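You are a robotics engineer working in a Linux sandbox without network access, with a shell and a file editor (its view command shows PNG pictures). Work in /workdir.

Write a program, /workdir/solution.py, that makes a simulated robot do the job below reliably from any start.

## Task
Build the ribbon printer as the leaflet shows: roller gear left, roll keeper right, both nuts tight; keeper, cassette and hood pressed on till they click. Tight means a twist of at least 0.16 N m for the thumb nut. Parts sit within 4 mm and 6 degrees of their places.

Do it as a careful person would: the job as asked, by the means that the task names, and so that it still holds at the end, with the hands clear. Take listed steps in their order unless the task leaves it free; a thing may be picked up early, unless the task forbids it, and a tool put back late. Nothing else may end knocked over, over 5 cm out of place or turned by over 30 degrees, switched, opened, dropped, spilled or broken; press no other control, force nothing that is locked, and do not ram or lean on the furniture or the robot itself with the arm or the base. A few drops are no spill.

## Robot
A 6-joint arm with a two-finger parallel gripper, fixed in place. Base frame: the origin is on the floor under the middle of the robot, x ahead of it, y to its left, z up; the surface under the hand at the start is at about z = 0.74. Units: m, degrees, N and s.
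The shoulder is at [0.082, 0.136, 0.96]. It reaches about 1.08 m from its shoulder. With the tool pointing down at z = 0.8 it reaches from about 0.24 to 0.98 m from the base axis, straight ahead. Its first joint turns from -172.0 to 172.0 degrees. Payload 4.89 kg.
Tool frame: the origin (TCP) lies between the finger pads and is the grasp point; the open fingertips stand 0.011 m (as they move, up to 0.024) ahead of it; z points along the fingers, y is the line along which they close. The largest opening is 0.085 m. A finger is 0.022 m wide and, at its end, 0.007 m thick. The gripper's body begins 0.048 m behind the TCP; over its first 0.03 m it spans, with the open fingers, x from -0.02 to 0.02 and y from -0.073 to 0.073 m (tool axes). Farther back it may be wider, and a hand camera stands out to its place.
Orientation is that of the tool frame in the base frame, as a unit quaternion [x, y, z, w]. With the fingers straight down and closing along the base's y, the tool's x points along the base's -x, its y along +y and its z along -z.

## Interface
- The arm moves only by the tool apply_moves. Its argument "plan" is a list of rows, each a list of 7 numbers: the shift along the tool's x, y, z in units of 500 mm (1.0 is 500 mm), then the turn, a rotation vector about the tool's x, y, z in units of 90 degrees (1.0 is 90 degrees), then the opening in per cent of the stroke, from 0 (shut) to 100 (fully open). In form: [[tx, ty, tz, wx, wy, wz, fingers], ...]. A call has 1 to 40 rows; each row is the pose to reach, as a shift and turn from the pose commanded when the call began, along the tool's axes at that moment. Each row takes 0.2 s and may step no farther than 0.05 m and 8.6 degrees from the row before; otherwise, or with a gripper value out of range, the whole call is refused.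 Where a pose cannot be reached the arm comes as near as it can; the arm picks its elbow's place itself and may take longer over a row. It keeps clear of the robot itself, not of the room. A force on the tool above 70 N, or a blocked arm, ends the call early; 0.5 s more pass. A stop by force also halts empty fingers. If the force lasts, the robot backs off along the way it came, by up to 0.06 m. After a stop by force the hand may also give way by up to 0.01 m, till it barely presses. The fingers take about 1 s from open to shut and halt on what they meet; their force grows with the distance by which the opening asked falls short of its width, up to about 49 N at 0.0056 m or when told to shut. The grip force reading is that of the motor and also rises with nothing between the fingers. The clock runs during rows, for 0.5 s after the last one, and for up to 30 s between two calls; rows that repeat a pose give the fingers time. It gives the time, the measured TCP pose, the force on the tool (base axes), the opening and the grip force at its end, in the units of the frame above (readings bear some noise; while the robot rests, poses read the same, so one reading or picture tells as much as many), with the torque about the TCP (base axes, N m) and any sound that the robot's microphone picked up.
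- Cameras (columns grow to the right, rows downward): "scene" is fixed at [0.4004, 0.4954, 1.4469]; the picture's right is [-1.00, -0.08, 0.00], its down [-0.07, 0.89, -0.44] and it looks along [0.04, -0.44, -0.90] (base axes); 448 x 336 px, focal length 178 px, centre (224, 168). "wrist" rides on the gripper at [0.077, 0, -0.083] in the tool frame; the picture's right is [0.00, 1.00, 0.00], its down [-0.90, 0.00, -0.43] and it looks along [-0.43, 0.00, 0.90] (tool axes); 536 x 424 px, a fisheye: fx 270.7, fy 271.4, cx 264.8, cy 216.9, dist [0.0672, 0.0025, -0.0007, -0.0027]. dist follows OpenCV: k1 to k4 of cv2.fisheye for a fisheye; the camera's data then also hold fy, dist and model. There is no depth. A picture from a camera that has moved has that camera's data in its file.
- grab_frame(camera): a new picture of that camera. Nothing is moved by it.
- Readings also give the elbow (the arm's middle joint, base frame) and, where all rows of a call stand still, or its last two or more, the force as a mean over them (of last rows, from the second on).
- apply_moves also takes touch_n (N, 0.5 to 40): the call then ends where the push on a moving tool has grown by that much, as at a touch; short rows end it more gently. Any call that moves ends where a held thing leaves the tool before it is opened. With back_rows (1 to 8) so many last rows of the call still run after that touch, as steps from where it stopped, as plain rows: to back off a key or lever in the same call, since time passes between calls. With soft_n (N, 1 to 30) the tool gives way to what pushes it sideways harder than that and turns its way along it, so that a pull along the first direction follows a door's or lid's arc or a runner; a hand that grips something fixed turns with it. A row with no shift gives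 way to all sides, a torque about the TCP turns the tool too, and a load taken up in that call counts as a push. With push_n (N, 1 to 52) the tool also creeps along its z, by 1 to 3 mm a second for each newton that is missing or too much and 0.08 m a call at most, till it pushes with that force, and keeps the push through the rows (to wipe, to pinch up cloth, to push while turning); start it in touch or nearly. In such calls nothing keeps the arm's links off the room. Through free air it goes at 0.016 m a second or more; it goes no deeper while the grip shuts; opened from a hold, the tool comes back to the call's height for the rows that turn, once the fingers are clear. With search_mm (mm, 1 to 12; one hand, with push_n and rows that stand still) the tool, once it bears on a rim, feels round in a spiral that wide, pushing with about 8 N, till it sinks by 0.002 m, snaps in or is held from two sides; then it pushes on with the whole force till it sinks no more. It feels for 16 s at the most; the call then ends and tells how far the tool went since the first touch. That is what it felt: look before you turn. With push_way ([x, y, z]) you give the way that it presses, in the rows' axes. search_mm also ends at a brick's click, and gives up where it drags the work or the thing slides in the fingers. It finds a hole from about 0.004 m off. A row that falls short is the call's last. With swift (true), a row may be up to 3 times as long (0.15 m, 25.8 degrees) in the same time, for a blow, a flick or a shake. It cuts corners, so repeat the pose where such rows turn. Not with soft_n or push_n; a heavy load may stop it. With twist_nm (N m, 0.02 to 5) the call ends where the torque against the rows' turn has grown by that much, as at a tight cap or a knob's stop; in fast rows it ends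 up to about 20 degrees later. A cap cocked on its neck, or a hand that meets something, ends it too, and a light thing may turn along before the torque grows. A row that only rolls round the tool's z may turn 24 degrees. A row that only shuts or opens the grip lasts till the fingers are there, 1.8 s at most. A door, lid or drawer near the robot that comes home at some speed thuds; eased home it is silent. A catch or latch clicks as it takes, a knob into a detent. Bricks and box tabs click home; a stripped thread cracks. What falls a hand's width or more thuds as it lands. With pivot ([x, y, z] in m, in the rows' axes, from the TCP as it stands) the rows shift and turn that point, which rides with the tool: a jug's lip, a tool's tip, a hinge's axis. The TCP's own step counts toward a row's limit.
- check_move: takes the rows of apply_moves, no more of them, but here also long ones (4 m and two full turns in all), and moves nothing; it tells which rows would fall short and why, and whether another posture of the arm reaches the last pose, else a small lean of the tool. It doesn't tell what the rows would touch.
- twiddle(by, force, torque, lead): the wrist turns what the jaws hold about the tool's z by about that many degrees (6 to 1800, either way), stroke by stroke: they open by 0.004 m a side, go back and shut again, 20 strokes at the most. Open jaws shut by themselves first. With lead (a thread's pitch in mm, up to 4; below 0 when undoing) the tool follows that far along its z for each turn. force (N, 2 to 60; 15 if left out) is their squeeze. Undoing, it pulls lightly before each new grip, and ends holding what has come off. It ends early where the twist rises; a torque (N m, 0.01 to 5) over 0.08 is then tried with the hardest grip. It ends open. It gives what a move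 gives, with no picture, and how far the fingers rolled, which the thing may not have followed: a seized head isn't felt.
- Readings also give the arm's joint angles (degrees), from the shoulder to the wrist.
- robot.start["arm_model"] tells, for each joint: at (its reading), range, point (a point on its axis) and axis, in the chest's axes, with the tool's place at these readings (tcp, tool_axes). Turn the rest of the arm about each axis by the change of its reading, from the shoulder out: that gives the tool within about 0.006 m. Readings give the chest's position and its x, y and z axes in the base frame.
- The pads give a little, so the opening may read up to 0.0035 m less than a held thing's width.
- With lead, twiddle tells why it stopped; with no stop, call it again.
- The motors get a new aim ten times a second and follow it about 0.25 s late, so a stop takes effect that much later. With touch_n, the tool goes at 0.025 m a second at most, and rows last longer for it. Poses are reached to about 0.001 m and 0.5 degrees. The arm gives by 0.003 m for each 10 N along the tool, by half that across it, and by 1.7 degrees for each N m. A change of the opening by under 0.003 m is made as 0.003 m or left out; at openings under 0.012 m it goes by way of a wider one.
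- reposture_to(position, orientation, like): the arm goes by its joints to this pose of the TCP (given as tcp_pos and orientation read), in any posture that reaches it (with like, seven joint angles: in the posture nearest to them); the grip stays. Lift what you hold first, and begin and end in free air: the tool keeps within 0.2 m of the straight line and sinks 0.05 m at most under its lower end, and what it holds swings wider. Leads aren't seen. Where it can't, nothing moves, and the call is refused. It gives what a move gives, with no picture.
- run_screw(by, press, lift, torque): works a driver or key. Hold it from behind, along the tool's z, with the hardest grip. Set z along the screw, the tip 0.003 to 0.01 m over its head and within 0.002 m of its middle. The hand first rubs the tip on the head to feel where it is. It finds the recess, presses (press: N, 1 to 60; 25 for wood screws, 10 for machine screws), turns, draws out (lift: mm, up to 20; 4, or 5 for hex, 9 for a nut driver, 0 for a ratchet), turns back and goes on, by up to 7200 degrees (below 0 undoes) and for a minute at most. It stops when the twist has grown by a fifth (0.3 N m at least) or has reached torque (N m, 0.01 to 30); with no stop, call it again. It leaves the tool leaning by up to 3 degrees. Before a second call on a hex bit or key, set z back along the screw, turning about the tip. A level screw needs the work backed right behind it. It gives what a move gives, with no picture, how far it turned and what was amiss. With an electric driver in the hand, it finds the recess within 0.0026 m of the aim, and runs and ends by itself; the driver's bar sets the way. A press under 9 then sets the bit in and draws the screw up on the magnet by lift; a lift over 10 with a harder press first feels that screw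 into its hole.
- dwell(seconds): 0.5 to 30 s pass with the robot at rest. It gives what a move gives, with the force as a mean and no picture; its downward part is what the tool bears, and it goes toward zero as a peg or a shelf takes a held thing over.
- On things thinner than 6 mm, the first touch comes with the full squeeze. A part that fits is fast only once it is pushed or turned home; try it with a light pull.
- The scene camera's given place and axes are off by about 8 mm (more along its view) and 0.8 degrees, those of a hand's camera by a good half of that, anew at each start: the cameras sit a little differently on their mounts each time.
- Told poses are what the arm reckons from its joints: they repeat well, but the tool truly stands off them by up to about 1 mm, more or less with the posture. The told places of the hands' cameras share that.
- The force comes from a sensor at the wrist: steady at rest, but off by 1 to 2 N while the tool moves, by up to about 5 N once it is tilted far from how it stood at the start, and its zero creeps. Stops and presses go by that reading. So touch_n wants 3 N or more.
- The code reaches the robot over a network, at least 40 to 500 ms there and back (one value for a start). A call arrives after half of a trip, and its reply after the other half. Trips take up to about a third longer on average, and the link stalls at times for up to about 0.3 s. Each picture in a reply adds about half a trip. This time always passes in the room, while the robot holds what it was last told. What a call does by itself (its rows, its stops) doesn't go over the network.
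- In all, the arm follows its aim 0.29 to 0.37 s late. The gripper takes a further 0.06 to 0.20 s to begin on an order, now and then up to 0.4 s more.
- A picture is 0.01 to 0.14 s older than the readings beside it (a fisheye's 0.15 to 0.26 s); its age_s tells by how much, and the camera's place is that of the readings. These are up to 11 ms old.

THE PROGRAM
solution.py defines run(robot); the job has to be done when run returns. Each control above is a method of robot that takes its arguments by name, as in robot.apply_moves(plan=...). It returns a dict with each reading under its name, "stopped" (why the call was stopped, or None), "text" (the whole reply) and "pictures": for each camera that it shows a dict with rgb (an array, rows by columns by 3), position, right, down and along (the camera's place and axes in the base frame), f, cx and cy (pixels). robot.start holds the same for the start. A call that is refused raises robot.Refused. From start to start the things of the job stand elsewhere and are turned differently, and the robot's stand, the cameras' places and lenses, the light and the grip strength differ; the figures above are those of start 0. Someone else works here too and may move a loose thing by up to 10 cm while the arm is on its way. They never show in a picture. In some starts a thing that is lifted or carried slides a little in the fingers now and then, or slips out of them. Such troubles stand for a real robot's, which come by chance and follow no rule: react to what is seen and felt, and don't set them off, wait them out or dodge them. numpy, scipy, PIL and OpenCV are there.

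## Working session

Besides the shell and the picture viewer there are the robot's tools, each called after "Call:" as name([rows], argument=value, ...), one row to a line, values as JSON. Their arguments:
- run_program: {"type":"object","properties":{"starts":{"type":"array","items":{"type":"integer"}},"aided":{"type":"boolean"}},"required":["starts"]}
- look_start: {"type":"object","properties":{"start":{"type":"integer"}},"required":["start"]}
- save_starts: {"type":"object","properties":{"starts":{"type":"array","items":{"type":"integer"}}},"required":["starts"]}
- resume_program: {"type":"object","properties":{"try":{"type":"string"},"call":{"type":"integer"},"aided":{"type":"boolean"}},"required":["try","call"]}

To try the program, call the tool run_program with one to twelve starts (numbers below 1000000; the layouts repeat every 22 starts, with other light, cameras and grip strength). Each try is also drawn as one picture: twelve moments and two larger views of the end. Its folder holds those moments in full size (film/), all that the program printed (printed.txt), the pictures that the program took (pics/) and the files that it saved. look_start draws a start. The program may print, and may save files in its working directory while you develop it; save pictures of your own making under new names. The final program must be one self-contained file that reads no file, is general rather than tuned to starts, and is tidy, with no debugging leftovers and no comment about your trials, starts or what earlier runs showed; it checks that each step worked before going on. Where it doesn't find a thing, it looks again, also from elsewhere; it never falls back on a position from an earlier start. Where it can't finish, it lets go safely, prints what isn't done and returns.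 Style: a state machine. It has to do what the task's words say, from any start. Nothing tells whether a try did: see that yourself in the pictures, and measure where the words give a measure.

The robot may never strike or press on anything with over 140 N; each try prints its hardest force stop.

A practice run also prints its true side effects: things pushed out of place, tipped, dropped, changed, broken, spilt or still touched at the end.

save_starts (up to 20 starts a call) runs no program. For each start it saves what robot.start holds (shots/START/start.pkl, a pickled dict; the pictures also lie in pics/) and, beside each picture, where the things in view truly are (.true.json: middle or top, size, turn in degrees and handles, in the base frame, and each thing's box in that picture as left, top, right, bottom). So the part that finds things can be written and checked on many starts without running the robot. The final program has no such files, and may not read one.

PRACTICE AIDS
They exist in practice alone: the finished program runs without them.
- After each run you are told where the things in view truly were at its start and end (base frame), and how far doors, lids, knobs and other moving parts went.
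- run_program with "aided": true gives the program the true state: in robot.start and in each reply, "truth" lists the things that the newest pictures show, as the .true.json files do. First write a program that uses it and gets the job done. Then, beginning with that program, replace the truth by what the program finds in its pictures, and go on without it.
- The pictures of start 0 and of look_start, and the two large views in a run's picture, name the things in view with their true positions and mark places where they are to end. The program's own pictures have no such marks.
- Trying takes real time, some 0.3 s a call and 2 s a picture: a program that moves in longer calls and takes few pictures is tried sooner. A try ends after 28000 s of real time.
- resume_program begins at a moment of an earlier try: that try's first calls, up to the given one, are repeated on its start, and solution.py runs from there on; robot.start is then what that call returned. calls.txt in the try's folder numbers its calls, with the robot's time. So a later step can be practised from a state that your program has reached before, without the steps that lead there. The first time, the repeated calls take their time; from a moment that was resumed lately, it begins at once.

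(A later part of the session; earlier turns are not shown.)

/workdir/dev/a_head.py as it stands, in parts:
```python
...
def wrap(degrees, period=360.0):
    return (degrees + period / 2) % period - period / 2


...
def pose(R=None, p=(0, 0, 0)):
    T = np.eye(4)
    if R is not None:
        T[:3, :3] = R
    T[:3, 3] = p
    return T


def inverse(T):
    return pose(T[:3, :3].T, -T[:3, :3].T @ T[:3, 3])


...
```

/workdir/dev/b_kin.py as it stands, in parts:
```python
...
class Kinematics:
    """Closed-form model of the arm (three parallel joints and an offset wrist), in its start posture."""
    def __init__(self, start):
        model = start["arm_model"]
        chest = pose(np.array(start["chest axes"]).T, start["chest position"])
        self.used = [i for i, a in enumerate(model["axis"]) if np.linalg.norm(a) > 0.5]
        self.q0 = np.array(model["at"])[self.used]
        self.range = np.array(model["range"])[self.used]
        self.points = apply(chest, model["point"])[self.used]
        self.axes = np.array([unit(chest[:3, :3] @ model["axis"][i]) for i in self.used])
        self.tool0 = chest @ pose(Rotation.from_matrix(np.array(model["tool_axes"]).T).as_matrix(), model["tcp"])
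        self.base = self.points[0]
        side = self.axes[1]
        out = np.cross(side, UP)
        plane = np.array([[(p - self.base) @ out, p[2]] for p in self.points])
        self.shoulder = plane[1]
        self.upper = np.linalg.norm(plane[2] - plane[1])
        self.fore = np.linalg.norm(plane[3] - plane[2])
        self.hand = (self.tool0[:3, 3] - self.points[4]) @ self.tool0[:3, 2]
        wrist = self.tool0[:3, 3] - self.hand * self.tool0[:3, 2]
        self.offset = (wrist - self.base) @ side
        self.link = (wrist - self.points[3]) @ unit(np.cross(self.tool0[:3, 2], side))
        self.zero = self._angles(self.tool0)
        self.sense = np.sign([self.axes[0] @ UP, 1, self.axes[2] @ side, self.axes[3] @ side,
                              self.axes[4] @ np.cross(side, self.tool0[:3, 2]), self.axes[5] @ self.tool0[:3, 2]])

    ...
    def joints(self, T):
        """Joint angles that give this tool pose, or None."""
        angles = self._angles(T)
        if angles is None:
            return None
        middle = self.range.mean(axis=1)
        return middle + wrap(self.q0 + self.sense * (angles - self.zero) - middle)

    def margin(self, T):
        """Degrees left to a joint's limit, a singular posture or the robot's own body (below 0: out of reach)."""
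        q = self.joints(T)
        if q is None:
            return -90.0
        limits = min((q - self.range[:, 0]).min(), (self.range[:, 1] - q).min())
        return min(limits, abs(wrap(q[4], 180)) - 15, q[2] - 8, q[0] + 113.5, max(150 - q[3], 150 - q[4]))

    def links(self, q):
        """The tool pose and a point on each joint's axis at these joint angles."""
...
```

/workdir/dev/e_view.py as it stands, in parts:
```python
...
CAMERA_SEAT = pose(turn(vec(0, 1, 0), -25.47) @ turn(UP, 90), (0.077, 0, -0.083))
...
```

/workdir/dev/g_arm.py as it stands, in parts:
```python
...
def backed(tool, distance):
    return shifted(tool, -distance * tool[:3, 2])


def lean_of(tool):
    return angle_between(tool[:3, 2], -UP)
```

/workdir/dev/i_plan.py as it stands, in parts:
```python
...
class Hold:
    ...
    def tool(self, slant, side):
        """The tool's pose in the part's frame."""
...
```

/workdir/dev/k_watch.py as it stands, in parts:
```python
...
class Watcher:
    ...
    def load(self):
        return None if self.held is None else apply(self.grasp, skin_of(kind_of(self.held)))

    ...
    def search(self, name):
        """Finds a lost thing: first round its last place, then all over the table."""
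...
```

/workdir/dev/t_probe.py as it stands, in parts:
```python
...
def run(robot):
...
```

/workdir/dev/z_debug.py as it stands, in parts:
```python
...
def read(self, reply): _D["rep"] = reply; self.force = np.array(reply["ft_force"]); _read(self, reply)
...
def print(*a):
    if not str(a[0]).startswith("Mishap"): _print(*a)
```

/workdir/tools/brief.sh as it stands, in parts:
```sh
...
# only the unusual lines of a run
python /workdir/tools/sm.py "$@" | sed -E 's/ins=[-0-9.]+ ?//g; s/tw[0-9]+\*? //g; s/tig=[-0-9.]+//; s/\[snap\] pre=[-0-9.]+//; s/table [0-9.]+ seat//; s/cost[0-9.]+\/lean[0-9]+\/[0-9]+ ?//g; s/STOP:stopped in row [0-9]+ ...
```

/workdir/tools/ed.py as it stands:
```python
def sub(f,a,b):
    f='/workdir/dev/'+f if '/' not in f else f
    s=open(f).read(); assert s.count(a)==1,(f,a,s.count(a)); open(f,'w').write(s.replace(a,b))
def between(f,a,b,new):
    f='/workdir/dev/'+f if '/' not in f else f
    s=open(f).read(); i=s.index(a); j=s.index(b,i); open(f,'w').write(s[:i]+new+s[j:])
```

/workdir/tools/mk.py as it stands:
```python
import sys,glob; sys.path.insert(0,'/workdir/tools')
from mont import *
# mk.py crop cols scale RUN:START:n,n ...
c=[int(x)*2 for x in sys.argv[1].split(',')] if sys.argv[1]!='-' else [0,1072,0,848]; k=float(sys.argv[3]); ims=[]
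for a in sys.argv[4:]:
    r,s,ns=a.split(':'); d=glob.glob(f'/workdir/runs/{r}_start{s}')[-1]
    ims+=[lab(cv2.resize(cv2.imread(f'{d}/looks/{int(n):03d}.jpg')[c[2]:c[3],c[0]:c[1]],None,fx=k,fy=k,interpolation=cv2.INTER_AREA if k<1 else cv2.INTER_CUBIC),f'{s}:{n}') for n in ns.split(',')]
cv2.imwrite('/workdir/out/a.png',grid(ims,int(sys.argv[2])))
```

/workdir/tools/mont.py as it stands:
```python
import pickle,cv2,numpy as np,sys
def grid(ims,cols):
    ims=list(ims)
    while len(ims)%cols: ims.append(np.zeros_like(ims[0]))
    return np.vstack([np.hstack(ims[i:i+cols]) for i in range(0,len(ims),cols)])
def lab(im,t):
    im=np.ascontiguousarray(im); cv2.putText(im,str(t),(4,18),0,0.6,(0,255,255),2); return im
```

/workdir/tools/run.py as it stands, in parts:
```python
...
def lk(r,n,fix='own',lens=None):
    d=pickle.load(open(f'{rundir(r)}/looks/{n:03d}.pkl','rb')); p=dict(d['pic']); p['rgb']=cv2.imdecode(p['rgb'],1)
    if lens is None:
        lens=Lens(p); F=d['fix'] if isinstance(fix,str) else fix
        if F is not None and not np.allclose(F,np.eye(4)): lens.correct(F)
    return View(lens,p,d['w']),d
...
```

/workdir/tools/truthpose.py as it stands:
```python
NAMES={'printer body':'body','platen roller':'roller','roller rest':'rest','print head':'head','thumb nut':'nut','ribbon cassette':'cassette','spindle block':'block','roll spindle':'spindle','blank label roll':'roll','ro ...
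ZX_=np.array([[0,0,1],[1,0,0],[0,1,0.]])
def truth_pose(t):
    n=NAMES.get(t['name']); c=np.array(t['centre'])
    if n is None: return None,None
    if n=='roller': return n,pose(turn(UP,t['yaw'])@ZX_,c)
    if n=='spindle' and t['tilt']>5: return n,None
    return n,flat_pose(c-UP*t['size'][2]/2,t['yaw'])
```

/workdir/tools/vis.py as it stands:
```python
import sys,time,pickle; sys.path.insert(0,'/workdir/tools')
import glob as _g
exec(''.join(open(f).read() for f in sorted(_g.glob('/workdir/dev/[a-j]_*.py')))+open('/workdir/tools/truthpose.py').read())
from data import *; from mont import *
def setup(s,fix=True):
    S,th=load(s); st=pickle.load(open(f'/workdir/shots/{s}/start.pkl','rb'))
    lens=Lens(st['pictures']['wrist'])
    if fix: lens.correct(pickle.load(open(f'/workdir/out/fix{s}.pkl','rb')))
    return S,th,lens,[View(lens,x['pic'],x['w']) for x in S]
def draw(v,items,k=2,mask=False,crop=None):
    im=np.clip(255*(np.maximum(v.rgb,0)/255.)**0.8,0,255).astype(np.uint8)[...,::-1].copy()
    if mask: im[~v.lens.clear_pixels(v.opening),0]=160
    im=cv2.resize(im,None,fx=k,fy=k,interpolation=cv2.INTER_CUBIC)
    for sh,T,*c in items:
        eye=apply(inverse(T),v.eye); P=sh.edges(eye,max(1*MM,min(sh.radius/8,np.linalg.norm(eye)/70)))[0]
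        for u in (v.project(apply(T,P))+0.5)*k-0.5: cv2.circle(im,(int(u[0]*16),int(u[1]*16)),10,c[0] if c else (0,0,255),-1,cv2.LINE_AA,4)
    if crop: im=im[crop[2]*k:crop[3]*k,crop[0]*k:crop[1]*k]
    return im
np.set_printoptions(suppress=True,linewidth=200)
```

```bash
cd /workdir; cat > tools/probe.py <<'EOF'
import pickle, numpy as np, re, collections
exec(open('/workdir/dev/a_head.py').read()); exec(open('/workdir/dev/b_kin.py').read())
np.set_printoptions(suppress=True, precision=3, linewidth=200)
d = pickle.load(open('/workdir/runs/037_start432/probe.pkl','rb')); m = Kinematics(d['start']); out = d['out']
print(d['start']['chest position'], d['start']['chest axes'], m.base)
c = collections.Counter(re.sub(r'[-0-9.]+','#',o['r']['text'])[:260] for o in out)
for k,v in c.most_common(8): print(v,k)
print([o['r'] for o in out if 'body' in o['r']['text']][:2])
EOF
python tools/probe.py
```

```text
[0.0002, -0.0001, 0.96] [[1.0, 0.0, 0.0], [0.0, 1.0, 0.0], [0.0, 0.0, 1.0]] [ 0.06 -0.    0.96]
1291 every row is in reach
40 would fall short: row # (row #: joint # at its end (# is at the shoulder); short by # m and # degrees; another posture of the arm reaches the last pose)
31 would fall short: row # (row #: the arm would meet the robot's body; short by # m and # degrees; no clear posture reaches the last pose from here; it does with the tool turned by [#, #, #] degrees about the base axes)
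12 would fall short: row #, # (row #: joint # at its end (# is at the shoulder); short by # m and # degrees; another posture of the arm reaches the last pose)
9 would fall short: row #, #, # (row #: joint # at its end (# is at the shoulder); short by # m and # degrees; another posture of the arm reaches the last pose)
8 would fall short: row # (row #: the arm would meet the robot's body; short by # m and # degrees; another posture of the arm reaches the last pose)
4 would fall short: row #, # (row #: the arm would meet the robot's body; short by # m and # degrees; no clear posture reaches the last pose from here; it does with the tool turned by [#, #, #] degrees about the base axes)
2 would fall short: row # (row #: joint # at its end (# is at the shoulder); short by # m and # degrees; no clear posture reaches the last pose from here; it does with the tool turned by [#, #, #] degrees about the base axes)
[{'stopped': None, 'text': "would fall short: row 8 (row 8: the arm would meet the robot's body; short by 0.033 m and 4.0 degrees; no clear posture reaches the last pose from here; it does with the tool turned by [-4.0, 6.0, -13.0] degrees about the base axes)", 'would fall short': "row 8 (row 8: the arm would meet the robot's body; short by 0.033 m and 4.0 degrees; no clear posture reaches the last pose from here; it does with the tool turned by [-4.0, 6.0, -13.0] degrees about the base axes)", 'truth': [{'name': 'printer body', 'centre': [0.319, -0.683, 0.774], 'size': [0.12, 0.21, 0.068], 'yaw': 45.0, 'tilt': 0, 'foot_top_z': [0.74, 0.808]}, {'name': 'roll spindle', 'centre': [0.622, -0.483, 0.792], 'size': [0.058, 0.058, 0.104], 'yaw': -2.0, 'tilt': 0, 'foot_top_z': [0.74, 0.844]}, {'name': 'blank label roll', 'centre': [0.665, -0.601, 0.764], 'size': [0.054, 0.054,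 0.049], 'yaw': 91.0, 'tilt': 0, 'foot_top_z': [0.74, 0.789]}, {'name': 'platen roller', 'centre': [0.399, -0.507, 0.759], 'size': [0.104, 0.019, 0.019], 'yaw': -130.0, 'tilt': 9, 'foot_top_z': [0.748, 0.77]}, {'name': 'print head', 'centre': [0.222, -0.869, 0.745], 'size': [0.112, 0.036, 0.011], 'yaw': -42.0, 'tilt': 0, 'foot_top_z': [0.74, 0.751]}, {'name': 'roll keeper', 'centre': [0.45, -0.566, 0.747], 'size': [0.058, 0.058, 0.014], 'yaw': 52.0, 'tilt': 0, 'foot_top_z': [0.74, 0.754]}, {'name': 'ribbon cassette', 'centre': [0.217, -0.534, 0.756], 'size': [0.056, 0.032, 0.032], 'yaw': -120.0, 'tilt': 0, 'foot_top_z': [0.74, 0.772]}, {'name': 'roll hood', 'centre': [0.135, -0.95, 0.764], 'size': [0.12, 0.109, 0.049], 'yaw': -109.0, 'tilt': 0, 'foot_top_z': [0.74, 0.789]}, {'name': 'thumb nut', 'centre': [0.121, -0.722, 0.747], 'size': [0.023, 0.023, 0.015], 'yaw': -26.0, 'tilt': 0, 'foot_top_z': [0.74, 0.755]}, {'name': 'thumb nut', 'centre': [-0.006, -0.702, 0.747], 'size': [0.023, 0.023, 0.015], 'yaw': 53.0, 'tilt': 0, 'foot_top_z': [0.74, 0.755]}, {'name': 'roller rest', 'centre': [0.4, -0.507, 0.751], 'size': [0.108, 0.04, 0.022], 'yaw': -130.0, 'tilt': 0, 'foot_top_z': [0.74, 0.762]}, {'name': 'spindle block', 'centre': [0.488, -0.658, 0.754], 'size': [0.09, 0.09, 0.028], 'yaw': -135.0, 'tilt': 0, 'foot_top_z': [0.74, 0.768]}]}, {'stopped': None, 'text': "would fall short: row 6 (row 6: the arm would meet the robot's body; short by 0.015 m and 9.0 degrees; no clear posture reaches the last pose from here; it does with the tool turned by [2.0, 11.0, -10.0] degrees about the base axes)", 'would fall short': "row 6 (row 6: the arm would meet the robot's body; short by 0.015 m and 9.0 degrees; no clear posture reaches the last pose from here; it does with the tool turned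 by [2.0, 11.0, -10.0] degrees about the base axes)", 'truth': [{'name': 'printer body', 'centre': [0.319, -0.683, 0.774], 'size': [0.12, 0.21, 0.068], 'yaw': 45.0, 'tilt': 0, 'foot_top_z': [0.74, 0.808]}, {'name': 'roll spindle', 'centre': [0.622, -0.483, 0.792], 'size': [0.058, 0.058, 0.104], 'yaw': -2.0, 'tilt': 0, 'foot_top_z': [0.74, 0.844]}, {'name': 'blank label roll', 'centre': [0.665, -0.601, 0.764], 'size': [0.054, 0.054, 0.049], 'yaw': 91.0, 'tilt': 0, 'foot_top_z': [0.74, 0.789]}, {'name': 'platen roller', 'centre': [0.399, -0.507, 0.759], 'size': [0.104, 0.019, 0.019], 'yaw': -130.0, 'tilt': 9, 'foot_top_z': [0.748, 0.77]}, {'name': 'print head', 'centre': [0.222, -0.869, 0.745], 'size': [0.112, 0.036, 0.011], 'yaw': -42.0, 'tilt': 0, 'foot_top_z': [0.74, 0.751]}, {'name': 'roll keeper', 'centre': [0.45, -0.566, 0.747], 'size': [0.058, 0.058, 0.014], 'yaw': 52.0, 'tilt': 0, 'foot_top_z': [0.74, 0.754]}, {'name': 'ribbon cassette', 'centre': [0.217, -0.534, 0.756], 'size': [0.056, 0.032, 0.032], 'yaw': -120.0, 'tilt': 0, 'foot_top_z': [0.74, 0.772]}, {'name': 'roll hood', 'centre': [0.135, -0.95, 0.764], 'size': [0.12, 0.109, 0.049], 'yaw': -109.0, 'tilt': 0, 'foot_top_z': [0.74, 0.789]}, {'name': 'thumb nut', 'centre': [0.121, -0.722, 0.747], 'size': [0.023, 0.023, 0.015], 'yaw': -26.0, 'tilt': 0, 'foot_top_z': [0.74, 0.755]}, {'name': 'thumb nut', 'centre': [-0.006, -0.702, 0.747], 'size': [0.023, 0.023, 0.015], 'yaw': 53.0, 'tilt': 0, 'foot_top_z': [0.74, 0.755]}, {'name': 'roller rest', 'centre': [0.4, -0.507, 0.751], 'size': [0.108, 0.04, 0.022], 'yaw': -130.0, 'tilt': 0, 'foot_top_z': [0.74, 0.762]}, {'name': 'spindle block', 'centre': [0.488, -0.658, 0.754], 'size': [0.09, 0.09, 0.028], 'yaw': -135.0, 'tilt': 0, 'foot_top_z': [0.74, 0.768]}]}]
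```

```bash
cd /workdir; cat > tools/probe.py <<'EOF'
import pickle, numpy as np, re, collections
exec(open('/workdir/dev/a_head.py').read()); exec(open('/workdir/dev/b_kin.py').read())
np.set_printoptions(suppress=True, precision=2, linewidth=200)
d = pickle.load(open('/workdir/runs/037_start432/probe.pkl','rb')); m = Kinematics(d['start']); out = d['out']
Q = np.array([o['q'] for o in out]); P = np.array([np.vstack([m.links(o['q'])[1], backed(o['T'], m.hand)[:3,3], o['T'][:3,3]]) for o in out])
body = np.array(['body' in o['r']['text'] for o in out]); joint = np.array(['its end' in o['r']['text'] for o in out]); ok = ~body & ~joint
if __name__ == '__main__':
    print(m.range.T)
    for i in np.where(body)[0][:45]:
        t = out[i]['r']['text']; print(Q[i].round(0), 'el', P[i,2], 'w1', P[i,3], 'w3', P[i,6], re.search(r'short by ([0-9.]+)', t)[1], round(m.margin(out[i]['T'])))
    print(collections.Counter(re.search(r'joint (\d)', out[i]['r']['text'])[1] for i in np.where(joint)[0]))
    for i in np.where(joint)[0][:14]:
        t = out[i]['r']['text']; print(Q[i].round(0), out[i]['n'], t[18:110])
EOF
python tools/probe.py
```

```text
Traceback (most recent call last):
  File "/workdir/tools/probe.py", line 5, in <module>
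    Q = np.array([o['q'] for o in out]); P = np.array([np.vstack([m.links(o['q'])[1], backed(o['T'], m.hand)[:3,3], o['T'][:3,3]]) for o in out])
                                                                                      ^^^^^^
NameError: name 'backed' is not defined
```

```bash
cd /workdir; sed -i "s|^np.set_printoptions|backed = lambda T, d: shifted(T, -d * T[:3, 2])\nnp.set_printoptions|" tools/probe.py; python tools/probe.py
```

```text
[[-170.  -95.    2.  -66. -170. -175.]
 [ 170.  112.  164.  273.  170.  175.]]
[-94.  67. 135. 270.  88. -16.] el [ 0.04 -0.39  1.12] w1 [ 0.05 -0.25  0.76] w3 [ 0.17 -0.29  0.85] 0.033 3
[ -64.   47.   99.  117.  153. -102.] el [ 0.21 -0.28  1.25] w1 [ 0.3  -0.47  0.92] w3 [ 0.46 -0.49  0.87] 0.015 12
[-110.   20.  116.  148.   80.  -44.] el [ 0.02 -0.14  1.36] w1 [-0.07 -0.39  1.07] w3 [ 0.01 -0.53  1.09] 0.011 4
[-107.  -20.  157.  165.  115.  144.] el [0.11 0.14 1.36] w1 [ 0.03 -0.12  1.07] w3 [ 0.13 -0.24  1.12] 0.046 7
[-101.   46.  161.  252.  121.  163.] el [ 0.01 -0.3   1.25] w1 [ 0.04 -0.13  0.9 ] w3 [ 0.15 -0.22  0.97] 0.066 3
[-44.  24. 127. 141. 151.  85.] el [ 0.19 -0.11  1.35] w1 [ 0.33 -0.25  1.01] w3 [ 0.49 -0.22  0.99] 0.022 9
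[-104.   34.   98.  113.  148.   42.] el [ 0.01 -0.23  1.31] w1 [-0.06 -0.51  1.05] w3 [ 0.04 -0.64  1.02] 0.014 10
[-61.  48.  86. 135. 152.  32.] el [ 0.22 -0.27  1.24] w1 [ 0.36 -0.52  0.97] w3 [ 0.52 -0.54  0.97] 0.009 13
[-109.    5.  156.  163.   56.  -45.] el [ 0.05 -0.04  1.38] w1 [ 0.01 -0.16  1.01] w3 [ 0.1  -0.29  1.02] 0.057 4
[-110.  -16.  137.   96.   61.  124.] el [0.11 0.11 1.37] w1 [-0.01 -0.21  1.17] w3 [ 0.08 -0.34  1.13] 0.009 4
[-110.   22.  153.  198.   90. -110.] el [ 0.01 -0.15  1.35] w1 [ 0.   -0.18  0.96] w3 [ 0.09 -0.31  1.  ] 0.047 3
[-110.   27.   94.   82.   60.  164.] el [ 0.   -0.18  1.34] w1 [-0.11 -0.5   1.14] w3 [-0.02 -0.62  1.08] 0.003 4
[ -30.   28.  104.  136.  147. -130.] el [ 0.24 -0.1   1.33] w1 [ 0.49 -0.24  1.07] w3 [ 0.64 -0.18  1.07] 0.015 14
[ -69.   59.  147.  266.   88. -133.] el [ 0.2  -0.34  1.18] w1 [ 0.13 -0.17  0.83] w3 [ 0.27 -0.18  0.91] 0.029 7
[-108.  -10.  134.  115.  121.  -57.] el [0.09 0.07 1.38] w1 [-0.01 -0.24  1.16] w3 [ 0.08 -0.38  1.15] 0.035 5
[ -94.   55.   75.  110.  150. -108.] el [ 0.04 -0.35  1.21] w1 [ 0.02 -0.65  0.95] w3 [ 0.14 -0.75  0.92] 0.013 15
[-105.   14.  161.  193.   86.   24.] el [ 0.04 -0.1   1.37] w1 [ 0.03 -0.13  0.98] w3 [ 0.13 -0.26  1.01] 0.009 3
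[-77.  36. 141. 222. 140. 171.] el [ 0.12 -0.24  1.31] w1 [ 0.13 -0.26  0.91] w3 [ 0.27 -0.3   0.98] 0.006 4
[-81.  19. 160. 210.  81.  85.] el [ 0.09 -0.13  1.36] w1 [ 0.09 -0.14  0.97] w3 [ 0.23 -0.21  1.02] 0.005 4
[-109.    9.  145.  169.  113.  -45.] el [ 0.05 -0.06  1.38] w1 [-0.01 -0.23  1.03] w3 [ 0.08 -0.36  1.05] 0.032 5
[-96.  16. 149. 182. 112. 158.] el [ 0.06 -0.11  1.37] w1 [ 0.04 -0.22  0.99] w3 [ 0.16 -0.32  1.02] 0.038 15
[-110.   25.  100.  127.   95. -151.] el [ 0.   -0.17  1.34] w1 [-0.11 -0.47  1.11] w3 [-0.02 -0.61  1.12] 0.013 3
[-109.   11.  148.  134.   24.   35.] el [ 0.04 -0.08  1.38] w1 [-0.   -0.21  1.01] w3 [ 0.09 -0.34  0.97] 0.026 4
[-110.   11.  145.  168.  127.  -38.] el [ 0.04 -0.08  1.38] w1 [-0.01 -0.23  1.02] w3 [ 0.07 -0.36  1.04] 0.042 3
[ -75.   19.  126.  126.  156. -139.] el [ 0.1  -0.13  1.36] w1 [ 0.16 -0.35  1.04] w3 [ 0.31 -0.41  1.  ] 0.029 9
[-38.  47.  86. 133. 154.  33.] el [ 0.31 -0.18  1.25] w1 [ 0.54 -0.36  0.98] w3 [ 0.69 -0.32  0.98] 0.034 11
[-110.   26.  108.  121.   92. -133.] el [ 0.   -0.18  1.34] w1 [-0.09 -0.45  1.07] w3 [-0.01 -0.58  1.05] 0.004 4
[-108.   38.  100.  137.  148. -124.] el [-0.01 -0.25  1.29] w1 [-0.09 -0.5   1.  ] w3 [-0.   -0.64  1.  ] 0.014 6
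[-44.  30. 161. 228. 133.  15.] el [ 0.22 -0.14  1.33] w1 [ 0.16 -0.09  0.94] w3 [ 0.31 -0.05  1.  ] 0.008 3
[-98.  20. 133. 102.  61. 143.] el [ 0.05 -0.14  1.36] w1 [ 0.02 -0.32  1.01] w3 [ 0.14 -0.4   0.94] 0.019 15
[126.  35. 119. 211. 132.  38.] el [-0.09  0.19  1.31] w1 [-0.19  0.33  0.96] w3 [-0.33  0.3   1.04] 0.012 18
[135.  22. 124. 157. 120.  97.] el [-0.06  0.11  1.35] w1 [-0.22  0.26  1.03] w3 [-0.37  0.24  1.05] 0.083 30
[133.   8. 123. 131. 110.  76.] el [0.01 0.04 1.38] w1 [-0.19  0.26  1.12] w3 [-0.35  0.24  1.12] 0.075 37
[ 30. -26. 157. 159.  83. 158.] el [-0.1  -0.09  1.34] w1 [0.15 0.06 1.08] w3 [0.17 0.22 1.13] 0.006 7
[  61.  -19.  140.  124.   89. -155.] el [-0.01 -0.12  1.36] w1 [0.15 0.18 1.16] w3 [0.09 0.33 1.17] 0.038 20
[110.  -6. 143. 131.  92.  34.] el [ 0.07 -0.04  1.38] w1 [-0.02  0.21  1.09] w3 [-0.18  0.26  1.08] 0.066 21
[ 74. -15. 138. 114.  92.  80.] el [ 0.02 -0.1   1.37] w1 [0.11 0.21 1.16] w3 [0.02 0.34 1.14] 0.012 26
[ 127.   35.   80.  113.   96. -115.] el [-0.09  0.19  1.31] w1 [-0.31  0.47  1.15] w3 [-0.47  0.48  1.14] 0.027 43
[128.  15. 124. 116. 128. 133.] el [-0.01  0.08  1.37] w1 [-0.17  0.29  1.07] w3 [-0.33  0.28  1.04] 0.015 34
[ 29.  34. 160. 225. 127. 139.] el [0.27 0.12 1.31] w1 [0.18 0.07 0.93] w3 [0.2  0.23 0.98] 0.062 4
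[137.  34. 136. 196. 130. -79.] el [-0.12  0.16  1.31] w1 [-0.17  0.2   0.93] w3 [-0.32  0.17  0.97] 0.012 20
[139.  31. 141. 175. 143.  25.] el [-0.11  0.14  1.32] w1 [-0.15  0.17  0.93] w3 [-0.31  0.14  0.94] 0.021 7
[  69.   38.  123.  144.  146. -118.] el [0.15 0.25 1.29] w1 [0.19 0.36 0.92] w3 [0.11 0.5  0.89] 0.003 6
[135.  28.  99.  82. 144. 102.] el [-0.08  0.14  1.34] w1 [-0.3   0.36  1.1 ] w3 [-0.44  0.32  1.03] 0.061 21
[ 80.  43.  98. 141. 153.  55.] el [0.1  0.28 1.27] w1 [0.15 0.53 0.97] w3 [0.04 0.65 0.97] 0.017 9
Counter({'6': 64})
[-106.  -13.  147.   81.   45.  171.] 10 row 9, 10 (row 9: joint 6 at its end (1 is at the shoulder); short by 0.004 m and 30.0 degre
[ -47.   40.   73.   84.  125. -147.] 8 row 8 (row 8: joint 6 at its end (1 is at the shoulder); short by 0.005 m and 32.0 degrees; 
[ -32.   33.  109.  157.  119. -170.] 9 row 8, 9 (row 8: joint 6 at its end (1 is at the shoulder); short by 0.007 m and 28.0 degree
[ -43.   23.  125.  120.  124. -155.] 8 row 8 (row 8: joint 6 at its end (1 is at the shoulder); short by 0.005 m and 26.0 degrees; 
[ -21.   48.   96.  153.  130. -164.] 9 row 8, 9 (row 8: joint 6 at its end (1 is at the shoulder); short by 0.008 m and 31.0 degree
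[ -68.   69.   42.   45.  111. -169.] 9 row 9 (row 9: joint 6 at its end (1 is at the shoulder); short by 0.002 m and 18.0 degrees; 
[ -57.   35.  114.  183.   54. -160.] 8 row 8 (row 8: joint 6 at its end (1 is at the shoulder); short by 0.006 m and 19.0 degrees; 
[-93.  32. 118.  88.  63. 171.] 9 row 8, 9 (row 8: joint 6 at its end (1 is at the shoulder); short by 0.005 m and 38.0 degree
[-102.   -6.  126.  117.   93.  156.] 8 row 8 (row 8: joint 6 at its end (1 is at the shoulder); short by 0.004 m and 28.0 degrees; 
[ -56.   15.  143.  207.   54. -155.] 8 row 8 (row 8: joint 6 at its end (1 is at the shoulder); short by 0.006 m and 22.0 degrees; 
[ -49.   29.  118.   92.  142. -157.] 9 row 8, 9 (row 8: joint 6 at its end (1 is at the shoulder); short by 0.004 m and 34.0 degree
[-97.  40.  97.  80.  81. 171.] 9 row 9 (row 9: joint 6 at its end (1 is at the shoulder); short by 0.002 m and 16.0 degrees; 
[ -24.   72.   35.   53.  134. -152.] 10 row 9, 10 (row 9: joint 6 at its end (1 is at the shoulder); short by 0.009 m and 38.0 degre
[-95.  44.  71. 110.  93. 165.] 8 row 8 (row 8: joint 6 at its end (1 is at the shoulder); short by 0.003 m and 20.0 degrees; 
```

```bash
cd /workdir; cat > tools/probe2.py <<'EOF'
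__name__ = 'x'
exec(open('/workdir/tools/probe.py').read())
def new(q):
    limits = min((q - m.range[:, 0]).min(), (m.range[:, 1] - q).min())
    return min(limits, abs(wrap(q[4], 180)) - 15, q[2] - 8, 160 - q[2], q[0] + 113.5 - 0.37 * max(0, q[2] - 90), max(110 - q[3], 150 - q[4]), 115 - q[0])
old = np.array([m.margin(o['T']) for o in out]); nw = np.array([new(q) for q in Q])
print('body', (body & (old > 5)).sum(), (body & (nw > 5)).sum(), 'ok', (ok & (old > 5)).sum(), (ok & (nw > 5)).sum())
for i in np.where(body & (nw > 5))[0]: print(Q[i].round(0), round(nw[i]))
EOF
python tools/probe2.py; cat tools/t_plan.py | head -40
```

```text
body 28 4 ok 1253 1099
[ -69.   59.  147.  266.   88. -133.] 7
[  61.  -19.  140.  124.   89. -155.] 20
[110.  -6. 143. 131.  92.  34.] 5
[ 74. -15. 138. 114.  92.  80.] 22
exec(open('tools/vis.py').read())
for s in [int(a) for a in sys.argv[1:]]:
    S,th,lens,V=setup(s); sv=[v for v,x in zip(V,S) if x['name']=='survey']; st=pickle.load(open(f'/workdir/shots/{s}/start.pkl','rb'))
    sc=Scene(Kinematics(st),0.74); k=0
    for t in th:
        n,T=truth_pose(t)
        if n=='nut': k+=1; n=f'nut {k}'
        if n=='spindle' and T is None:
            v=[v for v,x in zip(V,S) if x['name']=='roll spindle']; T=max(sightings(v[0],n,0.74,t['centre'],0.05),key=lambda x:x[0])[1]; T=refine(v,SHAPES[n],T,(6,6,6,6,6,6))[0]; print('spindle tilt',t['tilt'],angle_between(T[:3,2],UP),apply(T,SHAPES[n].centre)-t['centre'])
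        if n: sc.put(n,T)
    sc.put('leaflet',find_leaflet(sv,0.74,vec(.06,0))); sc.chart(sv); P=Planner(sc); out=[]
    for j in JOBS:
        t0=time.time()
        if j.part=='reel':
            T=sc.poses['spindle']; [sc.remove(n) for n in('spindle','roll','keeper')]; sc.put('reel',T)
        goal=sc.poses[j.base]@j.seat; sl=[0] if 'nut' in j.part else None
        m=P.move(j.part,sc.poses[j.part],goal,j.entry+0.01,sl); tag=''
        if m is None: m=P.stopover(j.part,sc.poses[j.part],goal,j.entry+0.01,sl); tag='*'
        if m is None: out.append(f'{j.part}:NONE')
        else:
            ld=apply(inverse(m.pick)@sc.poses[j.part],skin_of(kind_of(j.part)))
            r=sc.route(shifted(m.pick,UP*0.03),shifted(m.place,UP*(j.entry+0.01)),m.hold.width,ld,(j.part,))
            out.append(f'{j.part}{tag}:{m.cost:.1f} {lean_of(m.pick):.0f}/{lean_of(m.place):.0f} h{max(T[2,3] for T in r)*1000-740 if r else -1:.0f} {time.time()-t0:.0f}s')
        sc.put(j.part,goal)
    print(s,' | '.join(out),flush=True)
```

```bash
cd /workdir; cat tools/run.py; ls runs | sed 's/_start.*//' | uniq -c | tr '\n' ' '; df -h /workdir | tail -1
```

```text
# exec(open('tools/run.py').read()); v,d=lk('011_start9',3)
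import sys,time,pickle,re; sys.path.insert(0,'/workdir/tools')
import glob as _g
exec(''.join(open(f).read() for f in sorted(_g.glob('/workdir/dev/[a-l]_*.py')))+open('/workdir/tools/truthpose.py').read())
from mont import *
np.set_printoptions(suppress=True,linewidth=200,precision=3)
_L={}
def rundir(r): return sorted(_g.glob(f'/workdir/runs/{r}*'))[-1]
def lk(r,n,fix='own',lens=None):
    d=pickle.load(open(f'{rundir(r)}/looks/{n:03d}.pkl','rb')); p=dict(d['pic']); p['rgb']=cv2.imdecode(p['rgb'],1)
    if lens is None:
        lens=Lens(p); F=d['fix'] if isinstance(fix,str) else fix
        if F is not None and not np.allclose(F,np.eye(4)): lens.correct(F)
    return View(lens,p,d['w']),d
def draw(v,items,k=2,mask=False,crop=None):
    im=np.clip(255*(np.maximum(v.rgb,0)/255.)**0.8,0,255).astype(np.uint8)[...,::-1].copy()
    if mask: im[~v.lens.clear_pixels(v.opening),0]=160
    im=cv2.resize(im,None,fx=k,fy=k,interpolation=cv2.INTER_CUBIC)
    for sh,T,*c in items:
        eye=apply(inverse(T),v.eye); P=sh.edges(eye,max(1*MM,min(sh.radius/8,np.linalg.norm(eye)/70)))[0]
        for u in (v.project(apply(T,P))+0.5)*k-0.5: cv2.circle(im,(int(u[0]*16),int(u[1]*16)),10,c[0] if c else (0,0,255),-1,cv2.LINE_AA,4)
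    if crop: im=im[crop[2]*k:crop[3]*k,crop[0]*k:crop[1]*k]
    return im
def truths(d):
    out={}
    for t in d['truth']:
        n,T=truth_pose(t)
        if n and T is not None: out.setdefault(n,[]).append(T)
    return out
def scene_of(r,n):
    """scene as it was at look n (chart rebuilt from the first looks)"""
    s=int(rundir(r).split('start')[-1]); st=pickle.load(open(f'/workdir/shots/{s%22}/start.pkl','rb'))
    v,d=lk(r,n); sc=Scene(Kinematics(st),d['table']); V=[]
    log=open(rundir(r)+'/log.txt').read(); m=len(re.findall(r'^   look',log[:log.index('take_stock')],re.M))
    sc.poses=dict(lk(r,m+1)[1]['poses']); sc.chart([lk(r,k,lens=v.lens)[0] for k in range(1,m)]); sc.poses=dict(d['poses'])
    return sc,Planner(sc)
def mapimg(sc,marks=(),k=3):
    im=np.zeros(sc.bare.shape+(3,),np.uint8)+40; im[sc.seen]=(60,60,160); im[sc.bare]=(120,170,200); im[sc.to_clutter==0]=(0,0,255)
    im=cv2.resize(im,None,fx=k,fy=k,interpolation=cv2.INTER_NEAREST)
    def px(P): return (((P[:,:2]-sc.grid[0,0,:2])/sc.CELL+0.5)*k)[:,::-1].astype(int)
    for n,T in sc.poses.items():
        for u in px(apply(T,skin_of(kind_of(n)))): cv2.circle(im,tuple(u),0,(200,80,0),-1)
        cv2.putText(im,n,tuple(px(T[None,:3,3])[0]),0,0.4,(0,0,0))
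    for p in marks: cv2.circle(im,tuple(px(np.array([p]))[0]),3,(0,255,0),-1)
    c=px(sc.model.base[None])[0]; cv2.circle(im,tuple(c),int(0.92/sc.CELL*k),(255,255,255),1)
    ys,xs=np.nonzero(cv2.resize(sc.bare.astype(np.uint8),None,fx=k,fy=k)); return im[max(0,ys.min()-20):ys.max()+20,max(0,xs.min()-20):xs.max()+20][::-1,::-1].copy()
      1 002       1 004       1 005       1 006       1 007       1 009      10 010       1 011       1 012       1 013       1 014       6 015       2 016      12 017       3 018       1 019      12 020       4 021       6 022       5 023       4 024       3 025      12 026      12 027      11 028      12 032      12 033       6 034       3 035       4 036       1 037 /dev/vda        252G  9.8G   72G  12% /
```

```bash
cd /workdir; cat > /tmp/m.py <<'EOF'
exec(open('/workdir/tools/run.py').read())
def new(m,q):
    limits = min((q - m.range[:, 0]).min(), (m.range[:, 1] - q).min())
    return min(limits, abs(wrap(q[4], 180)) - 15, q[2] - 8, 160 - q[2], q[0] + 113.5 - 0.37 * max(0, q[2] - 90), max(110 - q[3], 150 - q[4]), 115 - q[0])
lay=set()
for r in sorted(_g.glob('/workdir/runs/02[067]_start*')+_g.glob('/workdir/runs/03[23]_start*')):
    s=int(r.split('start')[-1]); st=pickle.load(open(f'/workdir/shots/{s%22}/start.pkl','rb')); m=Kinematics(st); bad=[]
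    fs=sorted(_g.glob(r+'/looks/*.pkl')); lay.add(s%22) if fs else 0
    for f in fs:
        d=pickle.load(open(f,'rb')); p=d['pic']; C=pose(np.array([p['right'],p['down'],p['along']]).T,p['position']); T=C@inverse(CAMERA_SEAT)
        q=m.joints(T)
        if q is not None and m.margin(T)>4 and new(m,q)<=5.5: bad.append(f"{f[-7:-4]}:{d['held']} z{T[2,3]-0.74:.2f} {q.round(0)}")
    if bad: print(r[-12:],s%22,*bad[:5],sep=' | ')
print(sorted(lay))
EOF
python /tmp/m.py
```

```text
020_start170 | 16 | 095:hood z0.08 [ 35.  78.  13.  99.  81. -46.]
026_start316 | 8 | 039:None z0.08 [15. 77. 13. 90. 78. 90.]
027_start403 | 7 | 013:None z0.14 [28. 72. 13. 85. 90. -9.]
027_start405 | 9 | 071:None z0.07 [-43.  78.  13.  59.  56.  42.]
027_start409 | 13 | 060:None z0.05 [ 33.  62.  62. 122. 145. -87.] | 061:None z0.02 [ 30.  65.  63. 128. 145. -90.] | 062:nut 2 z0.04 [ 30.  63.  63. 127. 145. -90.]
[0, 1, 2, 3, 4, 5, 6, 7, 8, 9, 10, 11, 12, 13, 14, 15, 16, 17, 18, 19, 20, 21]
```

```bash
cd /workdir; python - <<'EOF'
exec(open('/workdir/tools/ed.py').read())
sub('dev/b_kin.py','''        return min(limits, abs(wrap(q[4], 180)) - 15, q[2] - 8, q[0] + 113.5, max(150 - q[3], 150 - q[4]))''','''        body = min(113.5 - abs(q[0]) - 0.37 * max(0, q[2] - 90), 160 - q[2], max(110 - q[3], 150 - q[4]))
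        return min(limits, body, abs(wrap(q[4], 180)) - 15, q[2] - 8)''')
EOF
cat > /tmp/m2.py <<'EOF'
exec(open('/workdir/tools/run.py').read())
def old(m,q):
    limits = min((q - m.range[:, 0]).min(), (m.range[:, 1] - q).min())
    return min(limits, abs(wrap(q[4], 180)) - 15, q[2] - 8, q[0] + 113.5, max(150 - q[3], 150 - q[4]))
for r in sorted(_g.glob('/workdir/runs/02[067]_start*')+_g.glob('/workdir/runs/03[23]_start*')):
    s=int(r.split('start')[-1]); st=pickle.load(open(f'/workdir/shots/{s%22}/start.pkl','rb')); m=Kinematics(st); bad=[]
    for f in sorted(_g.glob(r+'/looks/*.pkl')):
        d=pickle.load(open(f,'rb')); p=d['pic']; C=pose(np.array([p['right'],p['down'],p['along']]).T,p['position']); T=C@inverse(CAMERA_SEAT)
        q=m.joints(T)
        if q is not None and old(m,q)>m.margin(T)+0.1 and m.margin(T)<=9: bad.append(f"{f[-7:-4]}:{d['held']} z{T[2,3]-0.74:.2f} {q.round(0)} {m.margin(T):.0f}")
    if bad: print(r[-12:],s%22,*bad[:4],sep=' | ')
EOF
python /tmp/m2.py; sed -n '/^plan cassette/,$p' runs/036_start434/log.txt | grep -E "NOTE|cost|grasp|look|^set_down|^take" | cut -c1-150 | sed -n '60,150p'
```

```text
027_start409 | 13 | 060:None z0.05 [ 33.  62.  62. 122. 145. -87.] 5 | 061:None z0.02 [ 30.  65.  63. 128. 145. -90.] 5 | 062:nut 2 z0.04 [ 30.  63.  63. 127. 145. -90.] 5
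033_start422 | 4 | 061:None z0.06 [ 72.  60.  67. 101. 155. -62.] 9
   look 75
   look 76
   look 77
     NOTE ex 77 True up[0.00 0.00 -1.00] z16 flat 0.84 free 0.84
     NOTE found 77
     cost 11.8 lean 55/35 turn up0.0 open 79 final False
   look 78
take cassette
   look 79
   look 80
     grasp True [-1.23 0.40 3.42] [0.2 6.6 0.1]
set_down cassette
   look 81
     grasp True [-0.49 -0.53 -0.22] [0.0 3.4 0.2]
     NOTE search cassette 81
   look 82
   look 83
   look 84
   look 85
   look 86
     NOTE ex 86 True up[0.00 0.00 -1.00] z16 flat 0.79 free 0.80
     NOTE found 86
     cost 11.8 lean 35/55 turn up0.0 open 79 final False
   look 87
take cassette
   look 88
   look 89
     grasp True [0.03 -0.08 -0.01] [0.1 0.1 0.0]
set_down cassette
   look 90
     grasp True [1.51 1.01 1.08] [0.3 0.5 0.1]
     NOTE search cassette 90
   look 91
   look 92
   look 93
   look 94
   look 95
     NOTE ex 95 True up[0.00 0.00 -1.00] z16 flat 0.86 free 0.86
     NOTE found 95
     cost 11.8 lean 55/35 turn up0.0 open 79 final False
   look 96
take cassette
   look 97
   look 98
     grasp True [-0.02 1.79 0.03] [-0.0 -0.0 0.0]
set_down cassette
   look 99
     grasp True [2.35 -0.99 -4.51] [-0.1 -4.5 -0.0]
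     NOTE search cassette 99
   look 100
   look 101
   look 102
   look 103
   look 104
     NOTE ex 104 True up[0.00 0.00 -1.00] z16 flat 0.82 free 0.82
     NOTE found 104
     cost 11.8 lean 35/55 turn up0.0 open 79 final False
   look 105
take cassette
   look 106
   look 107
     grasp True [0.57 0.58 -0.78] [0.2 0.9 -0.0]
set_down cassette
   look 108
     grasp True [-2.69 -2.13 6.02] [0.3 4.7 0.2]
     NOTE search cassette 108
   look 109
   look 110
   look 111
   look 112
   look 113
     NOTE ex 113 True up[0.00 0.00 -1.00] z16 flat 0.87 free 0.87
     NOTE found 113
     cost 11.8 lean 55/35 turn up0.0 open 79 final False
   look 114
take cassette
   look 115
   look 116
     grasp True [-2.90 -1.97 6.38] [0.4 3.9 0.2]
set_down cassette
   look 117
     grasp True [2.06 1.62 -5.21] [-0.4 -5.1 -0.2]
     NOTE search cassette 117
   look 118
   look 119
   look 120
   look 121
   look 122
     NOTE ex 122 True up[0.00 0.00 -1.00] z16 flat 0.82 free 0.82
     NOTE found 122
     cost 11.8 lean 35/55 turn up0.0 open 79 final False
```

```bash
cd /workdir; python tools/mk.py - 4 0.36 036_start434:78,79,81,82,87,88,90,91 && python - <<'EOF'
exec(open('/workdir/tools/run.py').read())
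for n in (77,78,79,80,81,82,86,87,88,90,91):
    v,d=lk('036_start434',n)
    t=[t for t in d['truth'] if 'cass' in t['name']]
    print(n,[(x['centre'],x['yaw'],x['tilt'],x['size']) for x in t], (v.tool@d['grasp'])[:3,2] if d['held'] else '', round(lean_of(v.tool)))
EOF
```

```text
Traceback (most recent call last):
  File "/workdir/tools/mk.py", line 6, in <module>
    r,s,ns=a.split(':'); d=glob.glob(f'/workdir/runs/{r}_start{s}')[-1]
    ^^^^^^
ValueError: not enough values to unpack (expected 3, got 2)
```

View /workdir/out/a.png

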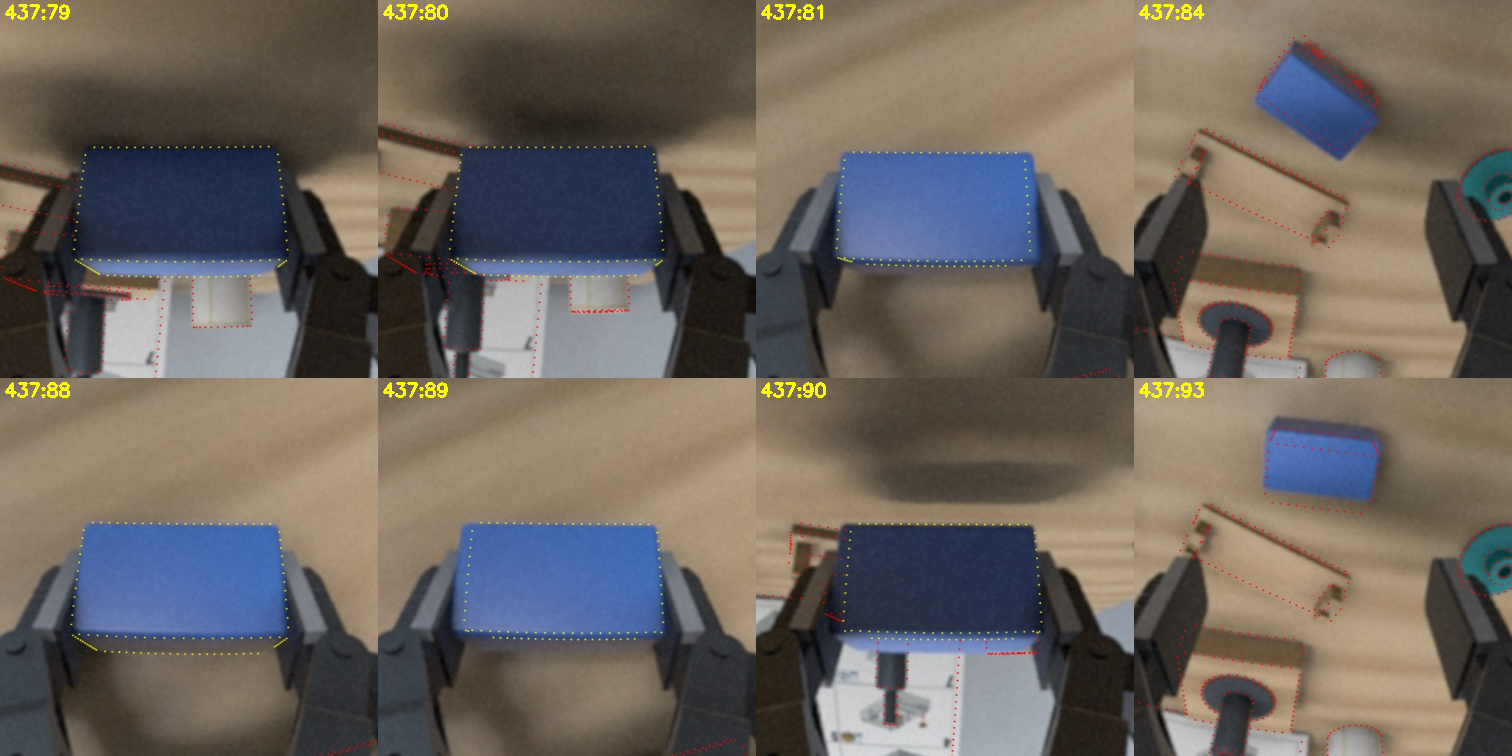

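```bash
cd /workdir; python tools/mk.py - 4 0.36 036:434:78,81,82,85,86,87,90,91 && python - <<'EOF'
exec(open('/workdir/tools/run.py').read())
for n in (77,78,79,80,81,82,86,87,88,90,91,95,100,104):
    v,d=lk('036_start434',n)
    t=[t for t in d['truth'] if 'cass' in t['name']]
    print(n,[(x['centre'],x['yaw'],x['tilt'],x['size']) for x in t], (v.tool@d['grasp'])[:3,2] if d['held'] else '', round(lean_of(v.tool)), d['poses'].get('cassette',np.zeros((4,4)))[:3,2])
EOF
grep -n -A14 "^MARKS" dev/*.py | cut -c1-200; grep -n -A16 "^def mark_shown" dev/*.py | cut -c1-200
```

```text
77 []  0 [-0.866  0.5   -0.002]
78 []  55 [ 0. -0. -1.]
79 [([0.634, 0.369, 0.756], -120.0, 180, [0.056, 0.032, 0.032])]  55 [ 0. -0. -1.]
80 [([0.635, 0.369, 0.771], -120.0, 180, [0.056, 0.032, 0.032])] [-0.    -0.001 -1.   ] 55 [0. 0. 0.]
81 [([0.627, 0.368, 0.777], -90.0, 85, [0.056, 0.032, 0.032])] [ 1.     0.001 -0.006] 41 [0. 0. 0.]
82 [([0.629, 0.368, 0.756], -90.0, 90, [0.056, 0.032, 0.032])]  0 [ 1.    -0.001 -0.   ]
86 [([0.629, 0.368, 0.756], -90.0, 90, [0.056, 0.032, 0.032])]  0 [ 1.    -0.001 -0.   ]
87 [([0.629, 0.368, 0.756], -90.0, 90, [0.056, 0.032, 0.032])]  35 [ 0.  0. -1.]
88 [([0.629, 0.368, 0.756], -90.0, 90, [0.056, 0.032, 0.032])]  35 [ 0. -0. -1.]
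90 [([0.629, 0.371, 0.774], -120.0, 179, [0.056, 0.032, 0.032])] [-0.866  0.501 -0.005] 55 [0. 0. 0.]
91 [([0.63, 0.369, 0.756], -120.0, 180, [0.056, 0.032, 0.032])]  0 [-0.866  0.499  0.001]
95 [([0.63, 0.369, 0.756], -120.0, 180, [0.056, 0.032, 0.032])]  0 [-0.866  0.499  0.001]
100 [([0.633, 0.367, 0.756], -91.0, 90, [0.056, 0.032, 0.032])]  0 [ 1.    -0.006  0.001]
104 [([0.633, 0.367, 0.756], -91.0, 90, [0.056, 0.032, 0.032])]  0 [ 1.    -0.006  0.001]
dev/d_parts.py:49:MARKS = {"cassette": (("hub", "blue"), [turn(vec(1, 0, 0), angle) for angle in (0, 90, 180, 270)]),
dev/d_parts.py-50-         "head": (("green", "steel"), [np.eye(3)] + [turn(axis, 180) for axis in np.eye(3)])}
dev/d_parts.py-51-
dev/d_parts.py-52-
dev/d_parts.py-53-def kind_of(name):
dev/d_parts.py-54-    return name.split()[0]
dev/d_parts.py-55-
dev/d_parts.py-56-
dev/d_parts.py-57-def shape_of(name):
dev/d_parts.py-58-    return SHAPES[kind_of(name)]
dev/d_parts.py-59-
dev/d_parts.py-60-
dev/d_parts.py-61-def is_round(name):
dev/d_parts.py-62-    return shape_of(name).round.all()
dev/d_parts.py-63-
dev/f_find.py:142:def mark_shown(view, name, T, blockers):
dev/f_find.py-143-    """From -1 to 1: how plainly the picture shows the mark on the part's top, or its lack, at this pose."""
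dev/f_find.py-144-    points, paints = SHAPES[name].probes(UP, 24)
dev/f_find.py-145-    points = apply(T, points)
dev/f_find.py-146-    pixels = view.project(points[None])
dev/f_find.py-147-    seen = view.shows(pixels)[0] & unhidden(view, points, blockers)
dev/f_find.py-148-    hues = [pick(view.tones, pixels)[0, seen & (paints == paint), 1:] for paint in MARKS[name][0]]
dev/f_find.py-149-    if min(map(len, hues)) < 10:
dev/f_find.py-150-        return 0.0
dev/f_find.py-151-    contrast = np.linalg.norm(np.median(hues[0], axis=0) - np.median(hues[1], axis=0))
dev/f_find.py-152-    return max(0.0, unit(view.eye - points.mean(axis=0)) @ T[:3, 2]) * min(1.0, contrast / 0.09 - 1)
dev/f_find.py-153-
dev/f_find.py-154-
dev/f_find.py-155-def find_leaflet(views, near, blockers):
dev/f_find.py-156-    """The leaflet's pose, from the line near this point of the table where printed paper meets wood; or None."""
dev/f_find.py-157-    cell, best = 0.005, (0.02, None)
dev/f_find.py-158-    grid = plan_grid(near, 0.7, cell)
```

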